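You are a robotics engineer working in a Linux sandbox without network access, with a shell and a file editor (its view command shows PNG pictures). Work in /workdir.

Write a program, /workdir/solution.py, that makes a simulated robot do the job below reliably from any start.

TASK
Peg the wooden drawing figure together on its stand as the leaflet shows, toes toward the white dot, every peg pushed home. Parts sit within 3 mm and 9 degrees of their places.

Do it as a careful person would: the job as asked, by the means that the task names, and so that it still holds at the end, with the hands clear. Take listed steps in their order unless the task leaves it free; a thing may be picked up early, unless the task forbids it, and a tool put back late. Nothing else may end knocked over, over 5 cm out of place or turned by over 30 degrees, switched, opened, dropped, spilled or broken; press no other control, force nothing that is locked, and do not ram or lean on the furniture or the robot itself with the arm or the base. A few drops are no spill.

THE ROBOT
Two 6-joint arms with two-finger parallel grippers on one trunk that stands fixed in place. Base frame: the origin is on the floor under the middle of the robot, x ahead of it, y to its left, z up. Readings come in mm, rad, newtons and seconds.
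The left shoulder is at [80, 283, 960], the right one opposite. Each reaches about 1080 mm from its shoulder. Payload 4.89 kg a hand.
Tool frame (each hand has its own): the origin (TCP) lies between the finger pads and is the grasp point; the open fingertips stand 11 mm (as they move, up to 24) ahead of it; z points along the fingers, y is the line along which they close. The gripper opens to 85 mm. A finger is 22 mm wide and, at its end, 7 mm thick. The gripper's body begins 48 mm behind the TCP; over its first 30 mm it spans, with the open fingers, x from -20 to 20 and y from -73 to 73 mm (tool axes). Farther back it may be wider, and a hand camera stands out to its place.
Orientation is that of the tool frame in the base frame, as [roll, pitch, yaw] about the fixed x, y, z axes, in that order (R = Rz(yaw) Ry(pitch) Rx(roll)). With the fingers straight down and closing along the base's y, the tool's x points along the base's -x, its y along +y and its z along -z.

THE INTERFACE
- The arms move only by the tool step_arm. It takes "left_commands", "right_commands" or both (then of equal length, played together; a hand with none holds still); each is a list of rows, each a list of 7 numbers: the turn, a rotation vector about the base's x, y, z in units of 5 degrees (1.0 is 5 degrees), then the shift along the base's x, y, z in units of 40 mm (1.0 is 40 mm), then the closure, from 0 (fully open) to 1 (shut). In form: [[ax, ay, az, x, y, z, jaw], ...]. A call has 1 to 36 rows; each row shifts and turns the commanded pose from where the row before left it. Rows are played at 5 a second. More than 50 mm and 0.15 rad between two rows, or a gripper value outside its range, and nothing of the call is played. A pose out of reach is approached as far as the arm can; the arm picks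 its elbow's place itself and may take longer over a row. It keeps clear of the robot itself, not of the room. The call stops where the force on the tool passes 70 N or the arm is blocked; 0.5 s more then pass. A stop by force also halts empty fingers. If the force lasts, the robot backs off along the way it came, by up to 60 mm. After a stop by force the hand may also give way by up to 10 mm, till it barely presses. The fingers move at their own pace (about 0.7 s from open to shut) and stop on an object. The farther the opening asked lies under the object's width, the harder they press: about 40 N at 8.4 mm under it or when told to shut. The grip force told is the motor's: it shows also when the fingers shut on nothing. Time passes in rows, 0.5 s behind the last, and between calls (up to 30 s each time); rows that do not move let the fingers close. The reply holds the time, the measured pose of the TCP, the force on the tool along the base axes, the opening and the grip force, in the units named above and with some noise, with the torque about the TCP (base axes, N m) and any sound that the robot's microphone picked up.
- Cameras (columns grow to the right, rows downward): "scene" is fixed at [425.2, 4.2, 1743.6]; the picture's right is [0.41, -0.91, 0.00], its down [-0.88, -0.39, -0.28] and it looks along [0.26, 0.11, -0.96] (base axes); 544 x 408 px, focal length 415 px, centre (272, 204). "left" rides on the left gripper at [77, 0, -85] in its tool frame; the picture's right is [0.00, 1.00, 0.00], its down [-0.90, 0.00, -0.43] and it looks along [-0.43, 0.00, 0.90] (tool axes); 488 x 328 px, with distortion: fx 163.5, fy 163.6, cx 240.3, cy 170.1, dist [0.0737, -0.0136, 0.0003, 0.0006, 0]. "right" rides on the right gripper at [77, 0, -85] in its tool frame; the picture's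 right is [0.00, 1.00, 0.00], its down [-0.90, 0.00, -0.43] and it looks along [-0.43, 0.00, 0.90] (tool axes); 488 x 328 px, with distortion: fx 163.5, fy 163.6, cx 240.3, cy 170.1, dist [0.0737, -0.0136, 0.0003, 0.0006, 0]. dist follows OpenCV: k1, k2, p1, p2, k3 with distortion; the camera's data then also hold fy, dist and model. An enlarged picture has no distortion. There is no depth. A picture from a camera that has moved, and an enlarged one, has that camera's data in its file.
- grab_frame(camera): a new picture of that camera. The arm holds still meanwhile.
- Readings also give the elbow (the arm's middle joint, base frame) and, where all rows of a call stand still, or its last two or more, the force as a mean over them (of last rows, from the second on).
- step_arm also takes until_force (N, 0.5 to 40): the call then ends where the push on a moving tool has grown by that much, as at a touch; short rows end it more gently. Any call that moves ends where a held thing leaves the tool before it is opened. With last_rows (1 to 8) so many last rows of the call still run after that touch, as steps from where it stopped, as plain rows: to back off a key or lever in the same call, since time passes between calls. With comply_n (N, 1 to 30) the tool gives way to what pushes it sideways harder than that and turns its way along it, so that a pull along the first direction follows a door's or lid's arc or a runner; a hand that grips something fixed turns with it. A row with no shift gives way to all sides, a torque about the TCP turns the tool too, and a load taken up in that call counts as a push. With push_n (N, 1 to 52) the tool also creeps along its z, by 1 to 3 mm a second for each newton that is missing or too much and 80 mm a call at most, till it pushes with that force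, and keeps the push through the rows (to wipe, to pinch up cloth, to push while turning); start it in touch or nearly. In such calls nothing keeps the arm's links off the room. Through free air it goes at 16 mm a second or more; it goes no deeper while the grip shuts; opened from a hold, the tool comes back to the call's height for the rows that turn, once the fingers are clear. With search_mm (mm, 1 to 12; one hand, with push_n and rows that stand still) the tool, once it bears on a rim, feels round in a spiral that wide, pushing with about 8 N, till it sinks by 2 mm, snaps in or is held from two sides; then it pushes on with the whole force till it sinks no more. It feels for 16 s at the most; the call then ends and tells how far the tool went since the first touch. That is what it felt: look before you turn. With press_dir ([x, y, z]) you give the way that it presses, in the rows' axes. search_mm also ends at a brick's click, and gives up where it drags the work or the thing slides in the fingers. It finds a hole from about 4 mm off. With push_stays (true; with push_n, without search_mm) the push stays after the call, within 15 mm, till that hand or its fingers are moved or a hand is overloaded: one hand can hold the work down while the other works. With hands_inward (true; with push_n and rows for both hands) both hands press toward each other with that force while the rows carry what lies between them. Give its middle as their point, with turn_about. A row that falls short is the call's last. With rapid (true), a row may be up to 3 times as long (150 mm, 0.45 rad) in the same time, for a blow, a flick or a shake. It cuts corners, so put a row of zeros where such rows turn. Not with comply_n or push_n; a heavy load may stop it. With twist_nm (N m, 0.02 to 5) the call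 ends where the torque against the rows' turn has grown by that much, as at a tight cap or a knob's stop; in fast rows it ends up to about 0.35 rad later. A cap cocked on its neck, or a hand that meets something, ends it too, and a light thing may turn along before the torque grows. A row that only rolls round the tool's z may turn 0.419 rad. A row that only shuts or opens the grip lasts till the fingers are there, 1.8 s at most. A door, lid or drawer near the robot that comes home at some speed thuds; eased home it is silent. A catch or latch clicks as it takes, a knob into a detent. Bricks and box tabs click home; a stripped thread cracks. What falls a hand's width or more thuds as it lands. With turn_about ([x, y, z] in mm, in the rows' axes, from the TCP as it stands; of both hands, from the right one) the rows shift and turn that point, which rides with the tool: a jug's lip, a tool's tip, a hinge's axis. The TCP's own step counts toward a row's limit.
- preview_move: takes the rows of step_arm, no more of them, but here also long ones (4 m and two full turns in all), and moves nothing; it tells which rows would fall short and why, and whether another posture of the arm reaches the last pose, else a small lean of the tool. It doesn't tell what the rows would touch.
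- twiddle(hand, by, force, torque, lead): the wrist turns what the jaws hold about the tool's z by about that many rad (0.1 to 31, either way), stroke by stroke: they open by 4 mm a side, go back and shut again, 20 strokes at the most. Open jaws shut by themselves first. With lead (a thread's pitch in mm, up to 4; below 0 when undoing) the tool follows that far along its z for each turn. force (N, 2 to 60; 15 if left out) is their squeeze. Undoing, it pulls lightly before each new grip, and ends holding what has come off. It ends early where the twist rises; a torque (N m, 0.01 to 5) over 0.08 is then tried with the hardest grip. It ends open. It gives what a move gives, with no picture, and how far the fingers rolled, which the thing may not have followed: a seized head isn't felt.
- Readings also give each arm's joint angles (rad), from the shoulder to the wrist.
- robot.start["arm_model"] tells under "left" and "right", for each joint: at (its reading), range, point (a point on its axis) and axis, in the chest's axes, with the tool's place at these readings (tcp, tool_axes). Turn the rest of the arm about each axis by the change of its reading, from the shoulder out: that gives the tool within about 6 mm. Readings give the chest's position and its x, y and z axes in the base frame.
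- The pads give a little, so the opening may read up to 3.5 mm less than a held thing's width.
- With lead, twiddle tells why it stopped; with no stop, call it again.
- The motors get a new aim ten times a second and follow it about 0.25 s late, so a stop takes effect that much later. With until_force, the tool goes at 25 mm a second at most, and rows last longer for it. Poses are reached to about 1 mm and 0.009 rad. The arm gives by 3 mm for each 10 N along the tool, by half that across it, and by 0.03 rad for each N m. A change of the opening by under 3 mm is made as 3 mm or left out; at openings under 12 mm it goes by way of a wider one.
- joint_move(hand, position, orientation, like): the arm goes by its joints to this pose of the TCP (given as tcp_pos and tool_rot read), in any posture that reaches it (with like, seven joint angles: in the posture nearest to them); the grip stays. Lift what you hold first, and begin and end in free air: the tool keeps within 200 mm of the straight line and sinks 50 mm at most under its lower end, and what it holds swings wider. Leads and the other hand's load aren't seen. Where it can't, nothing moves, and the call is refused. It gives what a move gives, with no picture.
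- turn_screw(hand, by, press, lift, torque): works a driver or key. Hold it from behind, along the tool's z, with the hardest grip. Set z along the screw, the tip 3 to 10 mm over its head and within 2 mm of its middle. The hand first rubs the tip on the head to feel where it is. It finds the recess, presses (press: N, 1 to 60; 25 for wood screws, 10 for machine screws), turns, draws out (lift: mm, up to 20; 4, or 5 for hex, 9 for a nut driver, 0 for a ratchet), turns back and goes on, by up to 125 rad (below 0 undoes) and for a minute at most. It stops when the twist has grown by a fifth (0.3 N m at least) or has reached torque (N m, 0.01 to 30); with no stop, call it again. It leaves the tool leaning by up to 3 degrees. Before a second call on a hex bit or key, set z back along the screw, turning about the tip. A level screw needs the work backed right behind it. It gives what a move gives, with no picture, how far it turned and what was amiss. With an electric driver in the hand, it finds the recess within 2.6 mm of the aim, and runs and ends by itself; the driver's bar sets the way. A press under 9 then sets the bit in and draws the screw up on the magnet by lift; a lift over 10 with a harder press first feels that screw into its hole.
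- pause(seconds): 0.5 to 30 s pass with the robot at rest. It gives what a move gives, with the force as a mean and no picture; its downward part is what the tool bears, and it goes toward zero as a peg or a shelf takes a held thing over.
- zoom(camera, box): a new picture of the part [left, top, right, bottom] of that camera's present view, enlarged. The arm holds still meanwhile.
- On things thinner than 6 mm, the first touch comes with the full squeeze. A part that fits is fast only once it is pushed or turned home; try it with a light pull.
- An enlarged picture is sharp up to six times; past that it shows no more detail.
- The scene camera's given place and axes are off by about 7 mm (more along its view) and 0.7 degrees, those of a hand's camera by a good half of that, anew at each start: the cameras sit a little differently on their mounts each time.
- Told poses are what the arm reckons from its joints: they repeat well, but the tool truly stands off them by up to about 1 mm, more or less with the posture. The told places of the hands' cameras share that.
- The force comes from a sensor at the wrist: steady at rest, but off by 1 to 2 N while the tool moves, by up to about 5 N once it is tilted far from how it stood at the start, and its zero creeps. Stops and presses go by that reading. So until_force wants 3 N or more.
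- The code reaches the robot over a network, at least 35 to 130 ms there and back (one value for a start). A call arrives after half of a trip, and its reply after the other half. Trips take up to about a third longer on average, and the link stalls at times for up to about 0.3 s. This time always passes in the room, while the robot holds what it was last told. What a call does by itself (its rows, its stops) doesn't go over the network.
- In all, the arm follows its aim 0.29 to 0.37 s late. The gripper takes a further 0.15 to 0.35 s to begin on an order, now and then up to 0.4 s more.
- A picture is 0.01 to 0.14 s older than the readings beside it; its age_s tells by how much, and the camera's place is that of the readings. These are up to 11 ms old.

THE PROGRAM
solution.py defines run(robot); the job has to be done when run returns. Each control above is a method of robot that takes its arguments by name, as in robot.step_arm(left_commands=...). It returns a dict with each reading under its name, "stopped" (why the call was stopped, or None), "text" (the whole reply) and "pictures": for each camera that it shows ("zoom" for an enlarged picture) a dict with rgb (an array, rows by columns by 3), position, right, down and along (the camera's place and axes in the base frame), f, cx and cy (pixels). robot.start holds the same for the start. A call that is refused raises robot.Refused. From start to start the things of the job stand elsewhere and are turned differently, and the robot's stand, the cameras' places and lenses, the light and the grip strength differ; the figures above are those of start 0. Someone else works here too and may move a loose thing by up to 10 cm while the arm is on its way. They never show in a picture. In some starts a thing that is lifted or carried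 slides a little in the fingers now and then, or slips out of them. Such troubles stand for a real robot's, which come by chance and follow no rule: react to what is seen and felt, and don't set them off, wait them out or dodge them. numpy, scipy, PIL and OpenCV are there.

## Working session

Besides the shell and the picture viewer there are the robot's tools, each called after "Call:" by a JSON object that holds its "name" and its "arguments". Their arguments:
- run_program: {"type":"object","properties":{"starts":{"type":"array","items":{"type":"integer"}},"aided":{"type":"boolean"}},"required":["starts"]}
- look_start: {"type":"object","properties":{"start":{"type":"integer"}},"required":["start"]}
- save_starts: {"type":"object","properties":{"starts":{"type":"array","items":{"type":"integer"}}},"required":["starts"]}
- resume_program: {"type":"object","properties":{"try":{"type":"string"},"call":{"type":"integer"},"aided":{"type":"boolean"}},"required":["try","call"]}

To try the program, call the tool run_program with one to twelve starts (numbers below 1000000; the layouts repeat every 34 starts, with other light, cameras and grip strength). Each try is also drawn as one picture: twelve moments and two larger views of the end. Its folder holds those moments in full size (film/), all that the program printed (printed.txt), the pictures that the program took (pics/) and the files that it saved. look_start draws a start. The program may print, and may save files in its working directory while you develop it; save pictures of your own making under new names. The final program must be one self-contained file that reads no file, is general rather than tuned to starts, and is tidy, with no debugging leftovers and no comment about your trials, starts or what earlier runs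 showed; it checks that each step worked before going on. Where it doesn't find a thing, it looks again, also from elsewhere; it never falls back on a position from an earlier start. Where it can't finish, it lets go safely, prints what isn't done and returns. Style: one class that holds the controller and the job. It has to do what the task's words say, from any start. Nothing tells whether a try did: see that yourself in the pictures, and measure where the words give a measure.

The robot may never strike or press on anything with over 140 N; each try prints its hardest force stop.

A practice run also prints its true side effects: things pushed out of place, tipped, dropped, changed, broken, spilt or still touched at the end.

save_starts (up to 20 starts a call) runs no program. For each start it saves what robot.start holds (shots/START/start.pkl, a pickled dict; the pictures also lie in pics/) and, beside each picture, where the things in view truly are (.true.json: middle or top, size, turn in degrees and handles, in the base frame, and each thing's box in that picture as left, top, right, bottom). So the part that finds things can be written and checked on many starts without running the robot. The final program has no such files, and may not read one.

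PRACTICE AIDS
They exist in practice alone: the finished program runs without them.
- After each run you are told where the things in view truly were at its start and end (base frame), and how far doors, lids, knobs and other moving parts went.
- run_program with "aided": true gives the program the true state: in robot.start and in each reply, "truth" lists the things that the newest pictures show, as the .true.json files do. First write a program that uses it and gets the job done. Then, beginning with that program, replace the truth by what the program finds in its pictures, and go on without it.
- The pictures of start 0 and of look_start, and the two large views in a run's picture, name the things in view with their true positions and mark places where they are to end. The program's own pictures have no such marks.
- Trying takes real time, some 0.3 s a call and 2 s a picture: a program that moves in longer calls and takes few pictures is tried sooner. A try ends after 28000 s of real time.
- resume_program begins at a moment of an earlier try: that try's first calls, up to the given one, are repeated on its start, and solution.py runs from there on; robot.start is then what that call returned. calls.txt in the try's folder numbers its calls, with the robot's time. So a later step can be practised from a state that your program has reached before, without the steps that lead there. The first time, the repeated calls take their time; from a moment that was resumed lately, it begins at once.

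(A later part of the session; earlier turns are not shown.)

```bash
cd /workdir; cat dev/p1_geometry.py
```

```text
"""Pegs the wooden drawing figure together on its stand. Lengths are in mm, angles in rad."""
import functools
import itertools
from types import SimpleNamespace

import cv2
import numpy as np
from scipy import ndimage, sparse
from scipy.spatial import ConvexHull, cKDTree
from scipy.spatial.transform import Rotation

X, Y, Z = np.eye(3)
ORIGIN = np.zeros(3)
rad = np.radians


# ---------------------------------------------------------------- poses (4 x 4 matrices)

def norm(v):
    return np.sqrt(np.einsum("...i,...i", v, v))


def cross(a, b):
    return a[..., [1, 2, 0]] * b[..., [2, 0, 1]] - a[..., [2, 0, 1]] * b[..., [1, 2, 0]]


def unit(v):
    v = np.asarray(v, float)
    return v / np.maximum(norm(v), 1e-12)[..., None]


def frame(axes=np.eye(3), origin=(0, 0, 0)):
    axes, origin = np.asarray(axes, float), np.asarray(origin, float)
    T = np.zeros(np.broadcast_shapes(axes.shape[:-2], origin.shape[:-1]) + (4, 4))
    T[..., :3, :3], T[..., :3, 3], T[..., 3, 3] = axes, origin, 1
    return T


def shift(v):
    return frame(origin=v)


def spin(rotvec):
    rotvec = np.array(rotvec, float)
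    return frame(Rotation.from_rotvec(rotvec.reshape(-1, 3)).as_matrix().reshape(rotvec.shape + (3,)))


def inv(T):
    return np.linalg.inv(T)


def apply(T, points):
    """Points (m, 3) under one pose or many: (..., m, 3)."""
    return points @ np.swapaxes(T[..., :3, :3], -1, -2) + T[..., None, :3, 3]


def point(T, p):
    return T[..., :3, :3] @ np.asarray(p, float) + T[..., :3, 3]


def turn_between(A, B):
    """The rotation vector, in base axes, that turns pose A into pose B."""
    return Rotation.from_matrix(B[..., :3, :3] @ np.swapaxes(A[..., :3, :3], -1, -2)).as_rotvec()


def nudged(T, twist, centre):
    """Pose T turned by twist[:3] about the point centre and shifted by twist[3:]."""
    return shift(centre + twist[..., 3:]) @ spin(twist[..., :3]) @ shift(-centre) @ T


def swing(a, b):
    """The least turn that takes direction a to direction b."""
    axis = cross(a, b)
    angle = np.arctan2(norm(axis), a @ b)
    return spin(angle * unit(axis if norm(axis) > 1e-9 else cross(a, np.array([0.6, 0.8, 0.1]))))


def angle_between(a, b):
    return np.arccos(np.clip((unit(a) * unit(b)).sum(-1), -1, 1))


def bearing(azimuth, elevation=0.0):
    azimuth, elevation = np.broadcast_arrays(azimuth, elevation)
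    return np.stack([np.cos(azimuth) * np.cos(elevation), np.sin(azimuth) * np.cos(elevation),
                     np.sin(elevation)], -1)


def grid(*axes):
    return np.stack(np.meshgrid(*axes, indexing="ij"), -1).reshape(-1, len(axes)).astype(float)


def among(item, items):
    return any(item is one for one in items)


def thinned(points, cell):
    return points[np.unique(np.floor(points / cell).astype(int), axis=0, return_index=True)[1]]


# ---------------------------------------------------------------- the kit

LIGHT, BROWN, RED, MAHOGANY, WHITE, DARK = range(6)
PEG = 10.0                      # length of every peg
HIP = 12.5                      # half the distance between the legs
STAND_HEIGHT, BOARD_HEIGHT, RACK_HEIGHT = 20.0, 8.0, 12.0
BOARD = np.array([165.0, 380.0])                # half the size of the felt board
RACK_PLACES = grid((-89, 6, 101), (-235, 235), [RACK_HEIGHT])       # on the board
SHOULDERS = [shift([29.05 * s, 0, 38.4]) @ spin(rad(30) * s * Y) @ shift(7 * Z) for s in (-1, 1)]
CIRCLE = bearing(np.arange(32) * np.pi / 16)


def loft(*rings):
    """Points on level circles, each given as (height, radius)."""
    return np.concatenate([radius * CIRCLE + height * Z for height, radius in rings])


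def oval(flatness, *rings):
    return loft(*rings) * [1, flatness, 1]


def ball(height, radius, low, high):
    """A ball on the z axis, cut off flat at the heights low and high."""
    ends = np.arcsin(np.clip((np.array([low, high]) - height) / radius, -0.999, 0.999))
    return loft(*[(height + radius * np.sin(a), radius * np.cos(a)) for a in np.linspace(*ends, 11)])


def rounded(corners, radius):
    return (corners[:, None] + radius * unit(grid(*[(-1, -0.4, 0.4, 1)] * 3))).reshape(-1, 3)


def solid(points, paint=LIGHT):
    """A convex piece of a thing."""
    hull = ConvexHull(points)
    points = points[hull.vertices]
    centre = (points.min(0) + points.max(0)) / 2
    return SimpleNamespace(points=points, paint=paint, facing=None, centre=centre,
                           radius=norm(points - centre).max(),
                           planes=np.unique(hull.equations.round(4), axis=0))


def mark(points, facing, paint, owner=0):
    """A flat convex patch on piece number owner; its rim shows from the side it is facing."""
    return SimpleNamespace(points=points, paint=paint, owner=owner,
                           facing=np.broadcast_to(facing, points.shape))


def hole(mouth, owner):
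    """The bore of a peg hole, where it begins under the countersink."""
    return mark(apply(mouth, loft((-1.3, 2.52))), unit(Z - CIRCLE) @ mouth[:3, :3].T, DARK, owner)


def peg(x=0.0):
    return solid(loft((-PEG, 1.65), (1.2 - PEG, 2.55), (0, 2.55)) + x * X)


def depth_in(piece, points):
    return -(points @ piece.planes[:, :3].T + piece.planes[:, 3]).max(-1)


def make_shape(pieces, fold=0, sockets=(), grips=(), cell=2.0):
    """fold: in how many turns about z the thing looks the same (0: round).

    grips: (a point between the pads, the closing direction, a cost), in the thing's own axes.
    """
    solids = [piece for piece in pieces if piece.facing is None]
    corners = np.concatenate([piece.points for piece in solids])
    low, high = corners.min(0), corners.max(0)
    cells = grid(*[np.arange(-n, n + 1) * cell for n in np.ceil((high - low) / 2 / cell)]) + (low + high) / 2
    depths = np.stack([depth_in(piece, cells) for piece in solids])
    inside, nearest = depths.max(0) > 0, depths.argmax(0)
    skin = [thinned(corners, cell)]
    for k, piece in enumerate(solids):
        near = cells[(nearest == k) & (np.abs(depths[k]) < cell / 2)]
        plane = piece.planes[(near @ piece.planes[:, :3].T + piece.planes[:, 3]).argmax(1)]
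        skin.append(near - plane[:, :3] * ((near * plane[:, :3]).sum(1) + plane[:, 3])[:, None])
    around = grid(*[np.arange(a - 8, b + 8, 2.5) for a, b in zip(low, high)])
    apart = cKDTree(np.concatenate(skin)).query(around)[0]
    outside = np.max([depth_in(piece, around) for piece in solids], 0) < 0
    paints = np.array([piece.paint for piece in solids])[nearest[inside]]
    centre = cells[inside].mean(0)
    hull = ConvexHull(corners)
    return SimpleNamespace(
        pieces=pieces, fold=fold, sockets=list(sockets), grips=list(grips), centre=centre,
        corners=corners[hull.vertices], skin=np.concatenate(skin), core=cells[inside], paints=paints,
        halo=around[outside & (apart > 4) & (apart < 7)],
        radius=norm(corners - centre).max(), volume=inside.sum() * cell ** 3,
        turns=spin(np.arange(fold or 24)[:, None] * Z * 2 * np.pi / (fold or 24)),
        rests=resting_ways(hull, centre, fold))


def resting_ways(hull, centre, fold):
    """The directions, in a thing's own axes, that can point up when it lies at rest; lowest first."""
    planes = hull.equations
    heights = -(planes[:, :3] @ centre + planes[:, 3])
    feet = centre + heights[:, None] * planes[:, :3]
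    stable = (feet @ planes[:, :3].T + planes[:, 3]).max(1) < 0.005
    ways = []
    for up in -planes[stable, :3][np.argsort(heights[stable])]:
        if fold == 0:
            up = np.array([0, np.hypot(up[0], up[1]), up[2]])
        elif fold == 2 and up @ [0.3, 1, 0] < 0:
            up = up * [-1, -1, 1]
        if all(angle_between(up, known) > rad(17) for known in ways):
            ways.append(up)
    return ways


def lies_steady(shape, up):
    """Whether the thing, lying with that direction up, would have to rise to tip over."""
    ups = unit(up + 0.25 * apply(swing(Z, up), CIRCLE)) if shape.fold else point(spin([-0.25 * X, 0.25 * X]), up)
    heights = ((shape.centre - shape.corners) @ np.r_[[up], ups].T).max(0)
    return heights[1:].min() > heights[0] + 0.1


def limb(rings, joint, length):
    """A turned limb with a peg below and a ball, given as (height, radius), on top."""
    mouth, belly = shift(length * Z), max(rings, key=lambda ring: ring[1])[0]
    pieces = [solid(loft(*rings)), solid(ball(*joint, rings[-1][0] - 1, length), BROWN), peg(), hole(mouth, 1)]
    return make_shape(pieces, 0, [mouth], [(belly * Z, Y, 0), (0.45 * belly * Z, Y, 1), (joint[0] * Z, Y, 1.5), (belly * Z, Z, 1.5)])


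def make_kit():
    def top(height):
        return shift(height * Z)

    def mirrored(rows):
        return np.array([(s * x, y, z) for x, y, z in rows for s in (-1, 1)], float)

    slots = [shift(s * HIP * X) for s in (-1, 1)]
    sole = mirrored([(x, y, z) for x, y in ((4.65, -5.75), (6.8, 19.4), (1.75, 23.95)) for z in (0, 7.05)])
    sole = rounded(sole, 1.8)
    sole[:, 2] = np.maximum(sole[:, 2], 0)
    tenon = grid((-3.95, 3.95), (-4.85, 16.95), (-PEG, 0))
    palm = mirrored([(x, y, z) for x, z in ((3.1, 2.1), (5.45, 10.1), (4.6, 18.1), (3.1, 23.9)) for y in (-1.95, 1.95)])
    return {
        "stand": make_shape(
            [solid(loft((-16.1, 62.1), (-3.05, 62.1), (0, 58.2)), BROWN),
             mark(loft((0.28, 6.1)) + 48.1 * Y, Z, WHITE),
             *[mark(apply(slot, grid((-4.13, 4.13), (-5.13, 17.13), [0])), Z, DARK) for slot in slots]],
            1, [top(0.6) @ slot for slot in slots], cell=4.0),
        "rack": make_shape([solid(grid((-20, 20), (-105, 105), (-RACK_HEIGHT, 0)), MAHOGANY)], 2, cell=4.0),
        "foot": make_shape(
            [solid(sole), solid(ball(14.2, 7.55, 8, 20), BROWN), solid(tenon), hole(top(20), 1)],
            1, [top(20)], [(9 * Y + 4.5 * Z, Y, 0), (10 * Y + 4.5 * Z, X, 0.6), (14.5 * Z, X, 2), (14.5 * Z, Y, 2), (5 * Z, Z, 2),
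                           *[(9 * Y + 4.5 * Z, unit(Y + s * X), 0.7) for s in (-0.09, 0.09)]]),
        "shin": limb([(0, 5.3), (20.5, 7.2), (32.3, 8.15), (43, 6.5)], (49.4, 7.4), 55),
        "thigh": limb([(0, 6.45), (26.2, 10.3), (36, 10.5), (43, 10), (46.5, 7.3)], (52.35, 9.1), 60),
        "pelvis": make_shape(
            [solid(oval(0.64, (0, 19.15), (4, 22.6), (13, 22.1), (24, 18.1), (28, 14.2))),
             peg(-HIP), peg(HIP), hole(top(28), 0)],
            2, [top(28)], [(8 * Z, Y, 0), (8 * Z, X, 1), (9 * Z, Z, 2)]),
        "waist": make_shape(
            [solid(ball(8.8, 11.45, 0, 18), BROWN), peg(), hole(top(18), 0)],
            0, [top(18)], [(8.8 * Z, Y, 0), (4 * Z, Z, 2), *[(8.8 * Z, unit(Y + s * Z), 1) for s in (-0.5, 0.5)]]),
        "chest": make_shape(
            [solid(oval(0.68, (0, 13.3), (14, 19.3), (33, 21.6), (41, 19.55), (44, 14.1))),
             *[solid(apply(mouth, ball(-7, 8.45, -16, 0)), BROWN) for mouth in SHOULDERS],
             peg(), hole(top(44), 0), hole(SHOULDERS[0], 1), hole(SHOULDERS[1], 2)],
            2, [top(44), *SHOULDERS],
            [(31 * Z, Y, 0), (15 * Z, X, 1.5), (38.4 * Z, X, 1), (17 * Z, Z, 2)]),
        "neck": make_shape(
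            [solid(loft((0, 7.55), (4.3, 5.8))), solid(loft((4.3, 5.8), (14, 6.65))), peg(), hole(top(14), 1)],
            0, [top(14)], [(12 * Z, Y, 0), (5 * Z, Y, 0.3), (2 * Z, Z, 2)]),
        "head": make_shape(
            [solid(loft((0, 5.65), (5, 9.55), (15, 12.55), (21, 13.05), (27, 11.8), (30, 9))),
             peg(), hole(top(30), 0)],
            0, [top(30)], [(20 * Z, Y, 0), (10 * Z, Z, 2)]),
        "beret": make_shape(
            [solid(loft((0, 11.7), (3.4, 17.45), (7.2, 17.45), (11.1, 13), (12.4, 3)), RED),
             solid(loft((12, 2.2), (15.6, 1.2)), RED), peg()],
            0, [], [(5.3 * Z, Y, 0)]),
        "upper arm": limb([(0, 5.8), (13.9, 7.65), (24.8, 7.05), (32.7, 5.7)], (38.7, 6.6), 43),
        "forearm": limb([(0, 5.3), (10.5, 6.2), (18, 5.6), (25.1, 4.95)], (30.55, 5.87), 34),
        "hand": make_shape([solid(rounded(palm, 2.15)), peg()], 2, [], [(14 * Z, Y, 0), (11 * Z, X, 1), (8 * Z, Z, 2)]),
    }


KIT = make_kit()
# The leaflet's steps: the part, how many of it, and the part that it is pegged into.
STEPS = [("foot", 2, "stand"), ("shin", 2, "foot"), ("thigh", 2, "shin"), ("pelvis", 1, "thigh"),
         ("waist", 1, "pelvis"), ("chest", 1, "waist"), ("neck", 1, "chest"), ("head", 1, "neck"),
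         ("beret", 1, "head"), ("upper arm", 2, "chest"), ("forearm", 2, "upper arm"), ("hand", 2, "forearm")]


def thing(kind, T, shape=None):
    return SimpleNamespace(kind=kind, shape=shape or KIT[kind], T=T)


def middle(body):
    return point(body.T, body.shape.centre)


def astride(thighs, like):
    """The pelvis's place on the two thighs, turned about as the pose like."""
    tops = [point(thigh.T, thigh.shape.sockets[0][:3, 3]) for thigh in thighs]
    x = unit(tops[1] - tops[0]) * np.sign((tops[1] - tops[0]) @ like[:3, 0])
    y = unit(cross(Z, x))
    return frame(np.stack([x, y, cross(x, y)], 1), np.mean(tops, 0))
```

```bash
cd /workdir; cat dev/p2_arm.py
```

```text
# ---------------------------------------------------------------- the arms

SIDE = {"left": 1.0, "right": -1.0}
OTHER = {"left": "right", "right": "left"}
OPEN = 85.3                                     # the widest opening of the fingers
JOINT_LOW = np.array([-2.0, -1.2, 0.3, -1.05, 0.33, -2.97])
JOINT_HIGH = np.array([2.0, 1.8, 2.7, 4.66, 2.81, 2.97])
PARKED = np.array([-0.5, -0.15, 1.75, 1.6, np.pi / 2, -0.5])
CAMERA = frame(np.array([[0, 1, 0], [-0.902, 0, -0.4317], [-0.4317, 0, 0.902]]).T, [77, 0, -85])


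def forward(hand, q):
    """The tool's pose, and the links as (from, to, radius), for joint angles (..., 6)."""
    s = SIDE[hand]
    out = bearing(-s * q[..., 0])
    across = s * cross(out, Z)
    lift, bend, pitch, wrist, roll = (a[..., None] for a in (
        q[..., 1], q[..., 1] + q[..., 2], q[..., 1] + q[..., 2] - q[..., 3], q[..., 4], s * q[..., 5]))
    shoulder = np.array([60, 420 * s, 960.0]) + 0 * out
    elbow = shoulder + 425 * (np.sin(lift) * out + np.cos(lift) * Z)
    cuff = elbow + 392 * (np.sin(bend) * out + np.cos(bend) * Z)
    link = np.cos(pitch) * out - np.sin(pitch) * Z
    knuckle = cuff + 134 * across
    centre = knuckle + 100 * link
    z = np.cos(wrist) * across - s * np.sin(wrist) * cross(across, link)
    x = -np.cos(roll) * link + np.sin(roll) * cross(z, link)
    tool = frame(np.stack([x, cross(z, x), z], -1), centre + 242 * z)
    links = [(shoulder + 138 * across, elbow + 138 * across, 68, 6), (elbow, cuff, 52, 8),
             (cuff - 20 * across, knuckle, 48, 4), (knuckle - 25 * link, centre, 48, 4),
             (centre - 25 * z, centre + 95 * z, 47, 4)]
    return tool, links


def inverse(hand, tool):
    """Joint angles for tool poses (..., 4, 4), and how far they stay from their limits (< 0: no)."""
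    s = SIDE[hand]
    x, z = tool[..., :3, 0], tool[..., :3, 2]
    centre = tool[..., :3, 3] - 242 * z - [60, 420 * s, 960]
    reach = np.sqrt(np.maximum(centre[..., 0] ** 2 + centre[..., 1] ** 2 - 134 ** 2, 1))
    azimuth = np.arctan2(centre[..., 1], centre[..., 0]) + s * np.arctan2(134, reach)
    out = bearing(azimuth)
    left = cross(Z, out)
    link = unit(cross(z, left))
    pitch = np.arctan2(-link[..., 2], (link * out).sum(-1))
    ahead, up = reach - 100 * np.cos(pitch), centre[..., 2] + 100 * np.sin(pitch)
    bend = np.arccos(np.clip((ahead ** 2 + up ** 2 - 425 ** 2 - 392 ** 2) / (2 * 425 * 392), -1, 1))
    lift = np.arctan2(ahead, up) - np.arctan2(392 * np.sin(bend), 425 + 392 * np.cos(bend))
    q = np.stack([-s * azimuth, lift, bend, (lift + bend - pitch + 1.335) % (2 * np.pi) - 1.335,
                  np.arccos(np.clip(-s * (z * left).sum(-1), -1, 1)),
                  s * np.arctan2((cross(link, x) * z).sum(-1), -(link * x).sum(-1))], -1)
    return q, np.minimum(q - JOINT_LOW, JOINT_HIGH - q).min(-1)


def sweep(hand, start, stop, speed=1.0):
    """The tool's poses, row by row, as the joints turn evenly from start to stop at that share of the full speed."""
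    fine = forward(hand, np.linspace(start, stop, 41))[0]
    pace = max(norm(turn_between(fine[:-1], fine[1:])).max() / 0.14,
               norm(np.diff(fine[:, :3, 3], axis=0)).max() / 46, np.abs(stop - start).max() / 40 / 0.17)
    return forward(hand, np.linspace(start, stop, int(40 * pace / speed) + 2)[1:])[0]


def fingertip(gap):
    """How far the fingertips stand ahead of the TCP."""
    return np.sqrt(58.5 ** 2 - (gap / 2 - 5.5) ** 2) - 34.4


@functools.lru_cache(64)
def gripper_balls(gap):
    """Balls (x, y, z, radius) that fill the gripper, in the tool's axes."""
    half, tip = gap / 2, fingertip(gap)
    elbow = np.array([half + 23, tip - 50])
    crank = np.array([64 - 4 * (1 - gap / OPEN), -86 + 23 * (1 - gap / OPEN)])
    side = [grid((-10.5, -5, 0, 5, 10.5), (half + 0.5, half + 6.5), [tip - 0.5], [0.5]),
            grid((-7.5, -2.5, 2.5, 7.5), [half + 3.6], tip - np.arange(3.6, 38, 5), [3.6]),
            grid((-4.5, 0, 4.5), [half + 9.2], [tip - 9.7], [3.1]),
            grid((-3, 3), [half + 8.2], tip - np.array([15, 21, 27, 33]), [5.4]),
            grid((-9, 0, 9), (half + 7, half + 21), [tip - 47], [9.5]),
            grid((-9, 9), [0.6 * half + 8], [tip - 60], [10.5]),
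            *[grid((-7, 7), [y], [z], [11]) for y, z in np.linspace(elbow, crank, 5)[1:]],
            grid([0], (14, 38), (-68, -85), [22]),
            grid([-42], [7], (-94, -111), [16.5])]
    body = [[0, 0, -118, 45], [52, 0, -114, 14], [82, 0, -99, 24]]
    return np.concatenate(side + [balls * [1, -1, 1, 1] for balls in side] + [body])


def arm_balls(hand, q, gap, load=None):
    """Centres (..., m, 3) and radii (m) of balls that fill the arm, its gripper and the points load."""
    tool, links = forward(hand, q)
    balls = gripper_balls(gap)
    if load is not None:
        balls = np.concatenate([balls, np.c_[load, np.ones(len(load))]])
    centres = [apply(tool, balls[:, :3])] + [np.moveaxis(np.linspace(a, b, n), 0, -2) for a, b, _, n in links]
    return np.concatenate(centres, -2), np.concatenate([balls[:, 3]] + [[r] * n for _, _, r, n in links])


def sight_clearance(eye, points, centres, radii):
    """By how much the lines from eye (..., 3) to points (n, 3) pass the balls: (..., n)."""
    rays, offsets = points - eye[..., None, :], centres - eye[..., None, :]
    lengths = (rays ** 2).sum(-1)[..., None]
    dots = rays @ np.swapaxes(offsets, -1, -2)
    along = np.clip(dots / lengths, 0, 1)
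    squares = (offsets ** 2).sum(-1)[..., None, :] - 2 * along * dots + along ** 2 * lengths
    return (np.sqrt(np.maximum(squares, 0)) - radii).min(-1, initial=1e3)


def ball_gaps(centres, radii, fixed, fixed_radii):
    """The least gap between each set of balls (n, m, 3) and the fixed balls."""
    keep = fixed_radii > 3
    fixed, fixed_radii = fixed[keep], fixed_radii[keep]
    squares = (centres ** 2).sum(-1)[..., None] - 2 * centres @ fixed.T + (fixed ** 2).sum(-1)
    return (np.sqrt(np.maximum(squares, 0)) - radii[:, None] - fixed_radii).min((1, 2), initial=1e3)


def make_cloud(points, cell=10.0):
    """Points to keep clear of: all of them, a few of them, and a map of how far they are at the least."""
    corner = points.min(0) - 100
    empty = np.ones(((points.max(0) + 100 - corner) / cell).astype(int), bool)
    empty[tuple(((points - corner) / cell).astype(int).T)] = False
    return SimpleNamespace(fine=cKDTree(points, compact_nodes=False), coarse=cKDTree(thinned(points, 4), compact_nodes=False),
                           corner=corner, cell=cell, distances=cell * (ndimage.distance_transform_edt(empty) - 1.74))


def cloud_gaps(cloud, centres, radii, enough):
    """The least gap, up to enough (n), between each set of balls (n, m, 3) and the cloud."""
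    cells = ((centres - cloud.corner) / cloud.cell).astype(int).clip(0, np.array(cloud.distances.shape) - 1)
    at_least = cloud.distances[cells[..., 0], cells[..., 1], cells[..., 2]] - radii
    for low, high, tree, slack in ((27, 70, cloud.coarse, 2), (6, 27, cloud.coarse, 1.5), (0, 6, cloud.fine, 0)):
        rows, balls = np.nonzero((at_least < enough[:, None]) & (enough > -3)[:, None] & (radii > low) & (radii <= high))
        bound = high + slack + max(enough.max(), 1)
        np.minimum.at(enough, rows, tree.query(centres[rows, balls], distance_upper_bound=bound)[0] - radii[balls] - slack)
    return enough


def ways_to_hold(shape):
    """Poses of the tool, in a part's own axes, in which the pads grip it; with width and cost, the best first."""
    holds = []
    for centre, closing, cost in shape.grips:
        endwise = closing[2] > 0.9
        down = Y if endwise else unit(closing * closing[2] - Z)
        if endwise:
            leans = np.arange(0, 360 / shape.fold, 30) if shape.fold else [0]
        else:
            leans = np.arange(-135 if shape.fold == 1 else 0, 136, 7.5 if shape.fold == 2 else 15)
        for lean, depth, aside in grid(leans, (2.5, 5, 11, 18), (-7, 0, 7)):
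            z = point(spin(rad(lean) * closing), down)
            axes = np.stack([cross(closing, z), closing, z], 1)
            skin = (shape.skin - centre) @ axes + [aside, 0, -depth]
            beyond = np.maximum(np.abs(skin[:, 0]) - 11, skin[:, 2])
            pinched, nearby = skin[(beyond < -0.5) & (skin[:, 2] > -37)], skin[beyond < 2.5]
            width, mid = np.ptp(pinched[:, 1]), (pinched[:, 1].min() + pinched[:, 1].max()) / 2
            sides = [pinched[s * (pinched[:, 1] - mid) > width / 2 - 0.5][:, ::2] for s in (-1, 1)]
            bite = min(np.minimum(11 - np.abs(side[:, 0]), -side[:, 1]).max() for side in sides)
            flare = np.ptp(nearby[:, 1]) - width
            if width > OPEN - 6 or flare > 1.2 or bite < 3.2 or norm(sides[0][:, None] - sides[1]).min() > 0.15 * width + 1:
                continue
            tool = frame(axes, centre + axes @ [-aside, mid, depth - fingertip(width)])
            balls = gripper_balls(round(width) + 7)
            balls = balls[balls[:, 3] > 4]
            if (norm(apply(inv(tool), shape.skin[::3])[:, None] - balls[:, :3]) - balls[:, 3]).min() > 2:
                contact = centre + axes @ ([-aside, mid, depth] + np.insert(np.concatenate(sides).mean(0), 1, 0))
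                price = (cost + 0.06 * abs(aside) + 3 / depth + flare + 0.02 * norm(contact - shape.centre)
                         + 0.3 * (lean / 90) ** 2 * (not endwise))
                holds += [(tool @ spin(turn * Z), width, contact, price) for turn in (0, np.pi)]
    layout = [("tool", float, (4, 4)), ("width", float), ("contact", float, 3), ("cost", float)]
    return np.array(sorted(holds, key=lambda hold: hold[3]), layout).view(np.recarray)


HOLDS = {kind: ways_to_hold(KIT[kind]) for kind, _, _ in STEPS}
```

```bash
cd /workdir; cat dev/p5_robot.py
```

```text
# ---------------------------------------------------------------- the controller and the job

PLAY = 5.0                      # by how much the fingers open wider than a part, at the least
BACK_OFF = 50.0                 # how far from a part the open hand begins and ends its straight way
LIFT = 20.0                     # how far over its place a held part begins and ends its straight way
UNSURVEYED = 110.0              # how high the arms stay over the table till it is surveyed
PATIENCE = 16                   # how many steps in a row may add nothing to the figure
STRIDE = 16.0                   # the mesh of the lattice in which the way of a held part is sought
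TIGHT = 1.0                     # the least gap that the fingers leave to other things


class Builder:
    """Finds the parts with the hands' cameras and pegs them together in the leaflet's order."""

    def __init__(self, robot):
        self.robot = robot
        self.readings = {}
        self.note(robot.start)
        self.lens = {hand: robot.start["pictures"][hand] for hand in SIDE}
        self.told_mount = {hand: inv(self.tool(hand)) @ camera_pose(self.lens[hand]) for hand in SIDE}
        self.mount_error = {hand: np.eye(4) for hand in SIDE}
        self.gains = {hand: np.ones(3) for hand in SIDE}
        self.closure = {hand: 0.0 for hand in SIDE}
        self.held = {hand: None for hand in SIDE}       # (part, its pose in the tool's axes)
        self.random = np.random.default_rng(0)
        self.table = TABLE_GUESS
        self.board = None                               # the pose of the felt board's top
        self.clutter = None                             # spots on the table that other things cover
        self.racks = []
        self.furniture = grid([REGION[1, 0] - 20], np.arange(-600, 700, 20), self.table + np.arange(0, 330, 20))
        self.stand = None
        self.figure = []                                # the stand and all that is pegged on it
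        self.loose = []
        self.last_seen = []                             # where parts were when they went missing
        self.doubted = ORIGIN                           # where a part was last hard to make out
        self.figure_in_doubt = False
        self.grip = None                                # how the last part was taken

    # ------------------------------------------------------------ state

    def note(self, reply):
        self.readings.update({key: value for key, value in reply.items() if key != "pictures"})
        return reply

    def tool(self, hand):
        return frame(Rotation.from_euler("xyz", self.readings[hand + "_tool_rot"]).as_matrix(),
                     self.readings[hand + "_tcp_pos"])

    def joints(self, hand):
        return inverse(hand, self.tool(hand))[0]

    def gap(self, hand):
        return float(np.clip(self.readings[hand + "_finger_gap"], 0, OPEN))

    def force(self, hand):
        return np.array(self.readings[hand + "_force"], float)

    def mount(self, hand):
        return self.told_mount[hand] @ self.mount_error[hand]

    def load(self, hand):
        if self.held[hand] is None:
            return None
        part, seat = self.held[hand]
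        return apply(seat, thinned(part.shape.skin, 7))

    def balls(self, hand):
        return arm_balls(hand, self.joints(hand), self.gap(hand), self.load(hand))

    def bodies(self):
        return self.figure + self.loose + self.racks

    # ------------------------------------------------------------ keeping clear

    def room(self, hand=None, without=(), extra=()):
        """What there is to keep clear of; with the other arm, if the hand is named."""
        bodies = [body for body in self.bodies() if not among(body, without)] + list(extra)
        points = np.concatenate([self.furniture] + [apply(body.T, body.shape.skin) for body in bodies])
        centres, radii = self.balls(OTHER[hand]) if hand else (np.zeros((0, 3)), np.zeros(0))
        return SimpleNamespace(cloud=make_cloud(points), centres=centres, radii=radii)

    def clearance(self, hand, q, gap, room, load=None, enough=30.0):
        """The least distance, up to enough, between the arm at joint angles (n, 6) and the room."""
        if len(q) > 300:
            return np.concatenate([self.clearance(hand, q[k:k + 300], gap, room, load, enough)
                                   for k in range(0, len(q), 300)])
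        centres, radii = arm_balls(hand, q, gap, load)
        heights = centres[..., 2] - radii - self.table
        if self.board is None:
            heights -= UNSURVEYED
        else:
            low = heights < enough + BOARD_HEIGHT + RACK_HEIGHT
            heights[low] -= ground(self.board, self.stand, centres[low], 1.5) - self.table
        least = cloud_gaps(room.cloud, centres, radii, np.minimum(heights.min(1), enough))
        least = np.minimum(least, ball_gaps(centres, radii, room.centres, room.radii) - 6)
        wrist = (radii > 20) & (radii < 46)
        forearm = radii == 52
        own = norm(centres[:, wrist, None] - centres[:, None, forearm]) - radii[wrist, None] - 52
        return np.minimum(least, 4 * own.min((1, 2)))

    def route(self, hand, goal, room):
        """The legs, as the tool's poses row by row, of a free way to the joint angles goal; or None."""
        start, gap, load = self.joints(hand), self.gap(hand), self.load(hand)
        ends = np.stack([start, goal])
        at_ends = self.clearance(hand, ends, gap, room, load)
        tips = forward(hand, ends)[0][:, :3, 3]

        def free_part(a, b):
            """How far from a toward b the way is free, and whether that is all of it."""
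            steps = int(np.abs(b - a) @ [900, 900, 600, 350, 280, 120] / 14) + 2
            q = np.linspace(a, b, steps)[1:]
            away = norm(forward(hand, q)[0][:, None, :3, 3] - tips)
            needed = np.minimum((at_ends - 1.5 + 0.12 * away).min(1), 24)
            blocked = self.clearance(hand, q, gap, room, load) < needed
            return (q[blocked.argmax() - 2] if blocked.argmax() > 1 else None, False) if blocked.any() else (b, True)

        if free_part(start, goal)[1]:
            return [sweep(hand, start, goal)]
        trees = [[[start]], [[goal]]]
        for attempt in range(240):
            growing, waiting = trees[attempt % 2], trees[1 - attempt % 2]
            base = forward(hand, growing[self.random.integers(len(growing))][-1])[0]
            away = unit(Z - base[:3, 2] - 0.3 * X + self.random.normal(0, 0.1 + attempt / 80, 3))
            target, slack = inverse(hand, shift(away * self.random.uniform(50, 160)) @ base)
            if slack < 0 or attempt % 10 > 7:
                share = self.random.uniform(0, 1, 6)
                target = np.clip(0.5 * (start * share + goal * (1 - share) + PARKED)
                                 + self.random.normal(0, 0.4, 6), JOINT_LOW, JOINT_HIGH)
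            branch = min(growing, key=lambda way: norm(way[-1] - target))
            reached, _ = free_part(branch[-1], target)
            if reached is None:
                continue
            growing.append(branch + [reached])
            for branch in sorted(waiting, key=lambda way: norm(way[-1] - reached))[:2]:
                if free_part(reached, branch[-1])[1]:
                    way = (growing[-1] + branch[::-1])[::-1 if attempt % 2 else 1]
                    short = [0]
                    while short[-1] < len(way) - 1:
                        short.append(next((k for k in range(len(way) - 1, short[-1] + 1, -1)
                                           if free_part(way[short[-1]], way[k])[1]), short[-1] + 1))
                    return [sweep(hand, way[a], way[b]) for a, b in zip(short, short[1:])]
        return None

    def low_route(self, hand, goal, room):
        """As route, but so that the held part stays low and over the board, where a fall does least harm."""
        part, seat = self.held[hand]
        start, centre = self.joints(hand), point(seat, part.shape.centre)
        a, b = point(forward(hand, np.stack([start, goal]))[0], centre)
        count = int(max(norm((b - a)[:2]) / STRIDE, np.abs(goal - start).max() / 0.1)) + 2
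        rise = round((b - a)[2] / STRIDE)
        nodes = grid(range(count), range(-3, 4), range(min(rise, 0), max(rise, 0) + 9))
        ends = [norm(nodes).argmin(), norm(nodes - [count - 1, 0, rise]).argmin()]
        share = nodes[:, :1] / (count - 1)
        places = a + share * (b - a - rise * STRIDE * Z) + STRIDE * nodes[:, 1:] @ [unit(cross(Z, b - a)), Z]
        turned = forward(hand, start + share * (goal - start))[0]
        q, slack = inverse(hand, shift(places - point(turned, centre)) @ turned)
        gaps = self.clearance(hand, q, self.gap(hand), room, self.load(hand), 20.0)
        needed = np.minimum((gaps[ends] - 1.5 + 0.12 * norm(places[:, None] - places[ends])).min(1), 18)
        free = (gaps > needed) & (slack > 0)
        i, j = cKDTree(nodes).query_pairs(1.8, output_type="ndarray").T
        lengths = norm(nodes[i] - nodes[j])
        keep = free[i] & free[j] & (np.abs(q[i] - q[j]).max(1) < 0.25) & ((lengths < 1.1) | (gaps[i] + gaps[j] > 26))
        risks = 1 + (places[:, 2] - self.table) / 30 + 5 * ~on_board(self.board, places, -50)
        graph = sparse.csr_matrix(((lengths * (risks[i] + risks[j]))[keep], (i[keep], j[keep])), (len(nodes),) * 2)
        onward = sparse.csgraph.dijkstra(graph, False, ends[1], return_predecessors=True)[1]
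        way = [ends[0]]
        while onward[way[-1]] >= 0:
            way.append(onward[way[-1]])
        if way[-1] != ends[1]:
            return self.route(hand, goal, room)
        return [np.concatenate([sweep(hand, q[a], q[b], 0.45) for a, b in zip(way, way[1:])])]

    # ------------------------------------------------------------ moving

    def play(self, hand, poses, **options):
        """Takes the tool through the poses, one row each; tells why it stopped early, or None."""
        poses = np.concatenate([self.tool(hand)[None], poses])
        rows = np.c_[turn_between(poses[:-1], poses[1:]) / rad(5), np.diff(poses[:, :3, 3], axis=0) / 40,
                     np.full(len(poses) - 1, self.closure[hand])]
        for first in range(0, len(rows), 36):
            reply = self.note(self.robot.step_arm(**{hand + "_commands": rows[first:first + 36].tolist()}, **options))
            if reply["stopped"]:
                return reply["stopped"]
        return None

    def line(self, hand, goal, step=20.0, **options):
        """Moves the tool straight to goal, by step mm a row at most."""
        start = self.tool(hand)
        twist = np.r_[turn_between(start, goal), goal[:3, 3] - start[:3, 3]]
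        count = int(max(norm(twist[:3]) / 0.1, norm(twist[3:]) / step)) + 1
        return self.play(hand, nudged(start, np.linspace(0, 1, count + 1)[1:, None] * twist, start[:3, 3]), **options)

    def travel(self, hand, goal):
        """Moves the arm round all that is known to the joint angles goal, parking the other if need be."""
        if np.abs(goal - self.joints(hand)).max() < 0.02:
            return
        crowded = ball_gaps(*arm_balls(hand, goal[None], self.gap(hand), self.load(hand)), *self.balls(OTHER[hand]))[0] < 18
        route = self.low_route if self.held[hand] else self.route
        way = None if crowded else route(hand, goal, self.room(hand))
        if way is None and self.held[OTHER[hand]] is None and norm(self.joints(OTHER[hand]) - PARKED) > 0.1:
            self.travel(OTHER[hand], PARKED)
            way = route(hand, goal, self.room(hand))
        if way is None:
            raise Setback(f"no free way for the {hand} arm")
        for leg in way:
            stopped = self.play(hand, leg)
            if stopped:
                raise Setback(f"the {hand} arm was stopped on its way: {stopped}")
            if norm(self.tool(hand)[:3, 3] - leg[-1, :3, 3]) > 5:
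                raise Setback(f"the {hand} arm fell short of its goal")

    def arrive(self, hand, goal, step=12.0):
        """Moves the tool straight to goal, and corrects what it then is off."""
        for _ in range(3):
            stopped = self.line(hand, goal, step)
            if stopped:
                raise Setback(f"the {hand} arm was stopped: {stopped}")
            if norm(self.tool(hand)[:3, 3] - goal[:3, 3]) < 0.4:
                break

    def set_fingers(self, hand, opening):
        self.closure[hand] = float(np.clip(1 - opening / OPEN, 0, 1))
        self.play(hand, self.tool(hand)[None])

    def rest(self, seconds=0.5):
        self.note(self.robot.pause(seconds=seconds))

    def ease_off(self, hand, unloaded):
        """Gives way till the wrist feels about the force that it felt unloaded."""
        for _ in range(3):
            self.rest()
            push = self.force(hand) - unloaded
            if norm(push) < 1.5:
                break
            self.line(hand, shift(0.25 * push) @ self.tool(hand))

    # ------------------------------------------------------------ looking

    def photo(self, hand, points, zoom=6.0, most=1):
        """One picture of the points, put together from up to most enlarged ones."""
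        lens = self.lens[hand]
        size = np.array(lens["rgb"].shape[1::-1], float)
        local = apply(inv(self.tool(hand) @ self.mount(hand)), points)
        rays = np.clip(local[:, :2] / np.maximum(local[:, 2:], 1), -FIELD, FIELD)
        low, high = rays.min(0), rays.max(0)
        while True:
            window = size / lens["f"] / zoom
            counts = np.ceil((high - low) / window / 0.95).clip(1).astype(int)
            if counts.prod() <= most or zoom <= 1:
                break
            zoom = max(zoom / 1.04, 1)
        tiles = []
        for index in grid(*map(np.arange, counts)):
            centre = (low + high) / 2 + (index - (counts - 1) / 2) * window * 0.95
            corners = centre + window * grid((-0.5, 0.5), (-0.5, 0.5))
            squares = (corners ** 2).sum(1, keepdims=True).clip(0, 3)
            corners = corners * (1 + lens["dist"][0] * squares + lens["dist"][1] * squares ** 2)
            corners = corners * lens["f"] + [lens["cx"], lens["cy"]]
            box = np.r_[corners.min(0).clip(0, size - 20), corners.max(0).clip(20, size)]
            tiles.append(self.robot.zoom(camera=hand, box=box.tolist())["pictures"]["zoom"])
        view = stitch(tiles, self.gains[hand])
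        view.hand, view.tool = hand, view.T @ inv(self.told_mount[hand])
        view.T = view.T @ self.mount_error[hand]
        for arm in SIDE:
            blank_out(view, *arm_balls(arm, self.joints(arm), self.gap(arm)))
        return view

    def vantages(self, hand, eyes, costs, targets, aside=(0,), gap=OPEN, weights=None):
        """Reachable tool poses with the camera at one of the eyes and the targets in view, the best first."""
        ways = grid((-8, 8, 22), aside, np.arange(0, 360, 30))
        looks = unit(np.c_[-np.tan(rad(ways[:, 0])), np.tan(rad(ways[:, 1])), np.ones(len(ways))])
        leans = np.stack([spin(rad(roll) * Z) @ swing(look, Z) for look, roll in zip(looks, ways[:, 2])])
        sights = np.stack([swing(Z, unit(unit(targets - eye).mean(0))) for eye in eyes])
        tools = (shift(eyes) @ sights)[:, None] @ leans @ shift(-self.mount(hand)[:3, 3])
        alike = np.ptp(targets, axis=0).max() < 40
        seen = self.in_view(hand, (tools[:1] if alike else tools).reshape(-1, 4, 4), targets, gap)
        costs = (costs[:, None] + 4 * (1 - np.average(seen, 1, weights).reshape(-1, len(ways)))).ravel()
        q, slack = inverse(hand, tools.reshape(-1, 4, 4))
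        costs = costs + 0.12 * np.abs(q - self.joints(hand)).max(1) + 0.3 * ramp(slack, 0.3, 0)
        order = np.argsort(costs)
        return q[order[slack[order] > 0.02]], costs[order[slack[order] > 0.02]]

    def in_view(self, hand, tools, targets, gap):
        """Which targets the hand's camera sees past its own gripper, for each tool pose."""
        mount, balls = self.mount(hand), gripper_balls(gap)
        balls = balls[(balls[:, 3] > 3) & (balls[:, 2] > -100)]
        local = apply(inv(tools), targets).reshape(-1, 3)
        rays = apply(inv(mount), local)
        seen = (np.abs(rays[:, :2]) < 0.97 * FIELD * rays[:, 2:]).all(1)
        seen[seen] = sight_clearance(mount[:3, 3], local[seen], balls[balls[:, 0] < 40, :3], balls[balls[:, 0] < 40, 3]) > 1
        return seen.reshape(len(tools), -1)

    def go_to_first(self, hand, choices, margin=18.0):
        """Travels to the first of the joint angles that is clear of everything; False if there is none."""
        room, failures = self.room(hand), 0
        for first in range(0, min(len(choices), 1500), 50):
            batch = choices[first:first + 50]
            for q in batch[self.clearance(hand, batch, self.gap(hand), room, self.load(hand)) > margin][:2]:
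                try:
                    self.travel(hand, q)
                    self.rest()
                    return True
                except Setback:
                    failures += 1
                    if failures > 2:
                        return False
        return False

    # ------------------------------------------------------------ finding the stand, calibrating

    def locate_stand(self):
        """Looks for the stand from above the table's near edge, from ever other places."""
        targets = grid(np.linspace(*REGION[:, 0], 5), np.linspace(-300, 300, 7), [self.table])
        for hand, x, y in itertools.chain(*[[("left", x, y), ("right", x, -y)]
                                            for x, y in ((560, 90), (700, 250), (640, 0))]):
            eye = np.array([[x, y, self.table + 370.0]])
            if self.go_to_first(hand, self.vantages(hand, eye, np.zeros(1), targets + y * Y)[0]):
                view = self.photo(hand, targets + y * Y, 1.8, 2)
                stand = find_stand(view, REGION, self.table + BOARD_HEIGHT + STAND_HEIGHT)
                if stand is not None:
                    return stand
            self.travel(hand, PARKED)
        raise Setback("the stand was not found")

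    def fit_mounts(self, groups, views, reaches, play):
        """Fits the groups, and the cameras on their hands, to views that may each be off by play mm more."""
        for view in views:
            view.T = view.tool @ self.mount(view.hand)
        shared = [([view for view in views if view.hand == hand], leeway(0.5, 5)) for hand in SIDE]
        changes = fit(groups, views, reaches, mounts=shared + [([view], leeway(0.1 * play, play)) for view in views])
        for hand, change in zip(SIDE, changes):
            self.mount_error[hand] = self.mount_error[hand] @ change

    def calibrate(self):
        """Finds the stand and, from many views of it, how each camera truly sits on its hand."""
        guess = self.locate_stand().T[:3, 3]
        around = np.stack([guess[:2] - 100, guess[:2] + 100])
        targets = guess + 78 * CIRCLE[::4]
        views, stands = [], []
        for hand in sorted(SIDE, key=lambda one: -norm(self.joints(one) - PARKED)):
            for azimuth, elevation, distance, roll in CALIBRATION_VIEWS:
                s = SIDE[hand]
                spread = grid((-15, 0, 15), (-8, 0, 8))
                eyes = guess + distance * bearing(rad(s * azimuth + spread[:, 0]), rad(elevation + spread[:, 1]))
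                q, costs = self.vantages(hand, eyes, norm(spread) / 100, targets)
                if self.go_to_first(hand, q[np.argsort(costs + 0.6 * np.abs(q[:, 5] - rad(roll)))]):
                    view = self.photo(hand, targets)
                    stand = find_stand(view, around, guess[2])
                    if stand is not None:
                        views.append(view)
                        stands.append(stand)
            self.travel(hand, PARKED)
        if min(sum(view.hand == hand for view in views) for hand in SIDE) < 4:
            raise Setback("too few clear views of the stand")
        system = np.concatenate([np.c_[np.eye(3), -view.T[:3, :3] * (view.hand == "left"),
                                       -view.T[:3, :3] * (view.hand == "right")] for view in views])
        rough = np.linalg.lstsq(system, np.concatenate([stand.T[:3, 3] for stand in stands]), rcond=None)[0]
        for hand, error in zip(SIDE, (rough[3:6], rough[6:])):
            self.mount_error[hand] = self.mount_error[hand] @ shift(error)
        toes = np.median([stand.T[:2, 1] for stand in stands], 0)
        self.stand = thing("stand", shift(rough[:3]) @ spin(np.arctan2(-toes[0], toes[1]) * Z))
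        self.fit_mounts([loosely(self.stand, [0.01, 0.01, 5], 5)], views, (5, 4, 3, 2, 1.5, 1, 1), 0.7)
        if match(self.stand, views, within=0.7) < 0.55:
            raise Setback("the views of the stand do not agree")
        felt = self.stand.T[:3, 3] - STAND_HEIGHT * Z + 72 * CIRCLE
        for hand in SIDE:
            colours = np.concatenate([sample(view.image, project(view, felt)[None])[0] + 1
                                      for view in views if view.hand == hand])
            grey = np.median(colours / colours.mean(1, keepdims=True), 0) / self.gains[hand]
            self.gains[hand] = np.clip(grey.max() / grey, 1, 1.6)
        self.figure = [self.stand]
        self.table = self.stand.T[2, 3] - STAND_HEIGHT - BOARD_HEIGHT
        return views

    # ------------------------------------------------------------ surveying

    def scan(self, stations, region):
        """Pictures of the region's part of the table, taken from about each of the stations."""
        spots = grid(*[np.linspace(low, high, int((high - low) / 60) + 2) for low, high in region.T], [self.table])
        views, times_seen = [], np.zeros(len(spots))
        for station in stations:
            hand = "left" if station[1] > 0 else "right"
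            eyes = station + grid((0, -40, -90), (0, -30, 30), (0, 50))
            near = norm(spots - station) < 1.8 * (station[2] - self.table)
            if near.sum() < 2:
                continue
            self.travel(OTHER[hand], PARKED)
            choices = self.vantages(hand, eyes, norm(eyes - station) / 100, spots[near], (0, -20, 20),
                                    weights=0.6 ** times_seen[near])[0]
            if self.go_to_first(hand, choices):
                near &= self.in_view(hand, self.tool(hand)[None], spots, self.gap(hand))[0]
                if near.any():
                    views.append(self.photo(hand, np.r_[spots[near], spots[near] + 50 * Z], 3.0, 9))
                    times_seen += near
        return views

    def survey(self, earlier):
        """Finds the board, what stands round it and the parts; makes the calibration finer on the way."""
        across = self.stand.T[1, 3]
        region = np.array([[REGION[0, 0], across - 520], [REGION[1, 0] - 20, across + 450]])
        views = self.scan(STATIONS + [0, across, self.table], region)
        _, self.racks = find_board(views, region, self.table)
        if match(self.stand, nearest_views(views, self.stand.T[:3, 3], 5), within=1.5) < 0.4:
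            raise Setback("the stand has been moved")
        groups = [(bodies, leeway([0.01, 0.01, 1], 3), ORIGIN) for bodies in (self.racks, self.figure)]
        self.fit_mounts(groups, earlier + views, (3, 2, 1.5, 1, 1, 0.7), 0.5)
        self.board = self.racks[0].T @ shift(-RACK_PLACES[0])
        self.table = self.board[2, 3] - BOARD_HEIGHT
        self.furniture, self.clutter = find_clutter(views, self.board)
        self.take_stock(views, self.board[:2, 3] + AROUND_BOARD)
        return views

    def missing(self):
        """The kinds of the parts, with repeats, that are neither in the figure nor found."""
        known = [body.kind for body in self.figure + self.loose + [load[0] for load in self.held.values() if load]]
        return [kind for kind, count, _ in STEPS for _ in range(count - known.count(kind))]

    def take_stock(self, views, region):
        """Forgets the loose parts that the views do not bear out, and finds the missing ones in the region."""
        for part in list(self.loose):
            close = nearest_views(views, middle(part), 7)
            if len(close) > 3:
                fit([loosely(part, 3, 1)], close, (1.5, 1), self.bodies())
                if match(part, close, self.bodies(), 0.6) < 0.5:
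                    self.forget(part)
        if self.missing():
            self.loose += find_parts(views, region, self.missing(), self.bodies(), self.board, self.clutter, self.random)

    def forget(self, part):
        self.loose = [other for other in self.loose if other is not part]

    def search(self, around=None):
        """Looks for the missing parts round a point, or all over the table; each time from other places."""
        region = self.board[:2, 3] + AROUND_BOARD
        if around is None:
            stations = STATIONS + [0, self.board[1, 3], self.table] + self.random.uniform(-35, 35, STATIONS.shape)
        else:
            around = np.clip(around[:2], *region)
            region = np.clip(around + [[-150], [150]], *(region + [[-20], [60]]))
            angles = self.random.uniform(0, 1) + np.arange(7) * 2 * np.pi / 7
            stations = np.append(around, self.table + 240) + 140 * bearing(angles)
        views = self.scan(sorted(stations, key=lambda station: station[1] > 0), region)
        fit([(self.racks, leeway(0.01, 0.05), ORIGIN)], views, (2, 1.5, 1), self.bodies(),
            [([view], leeway(0.06, 0.5)) for view in views])
        self.take_stock(views, region)
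```

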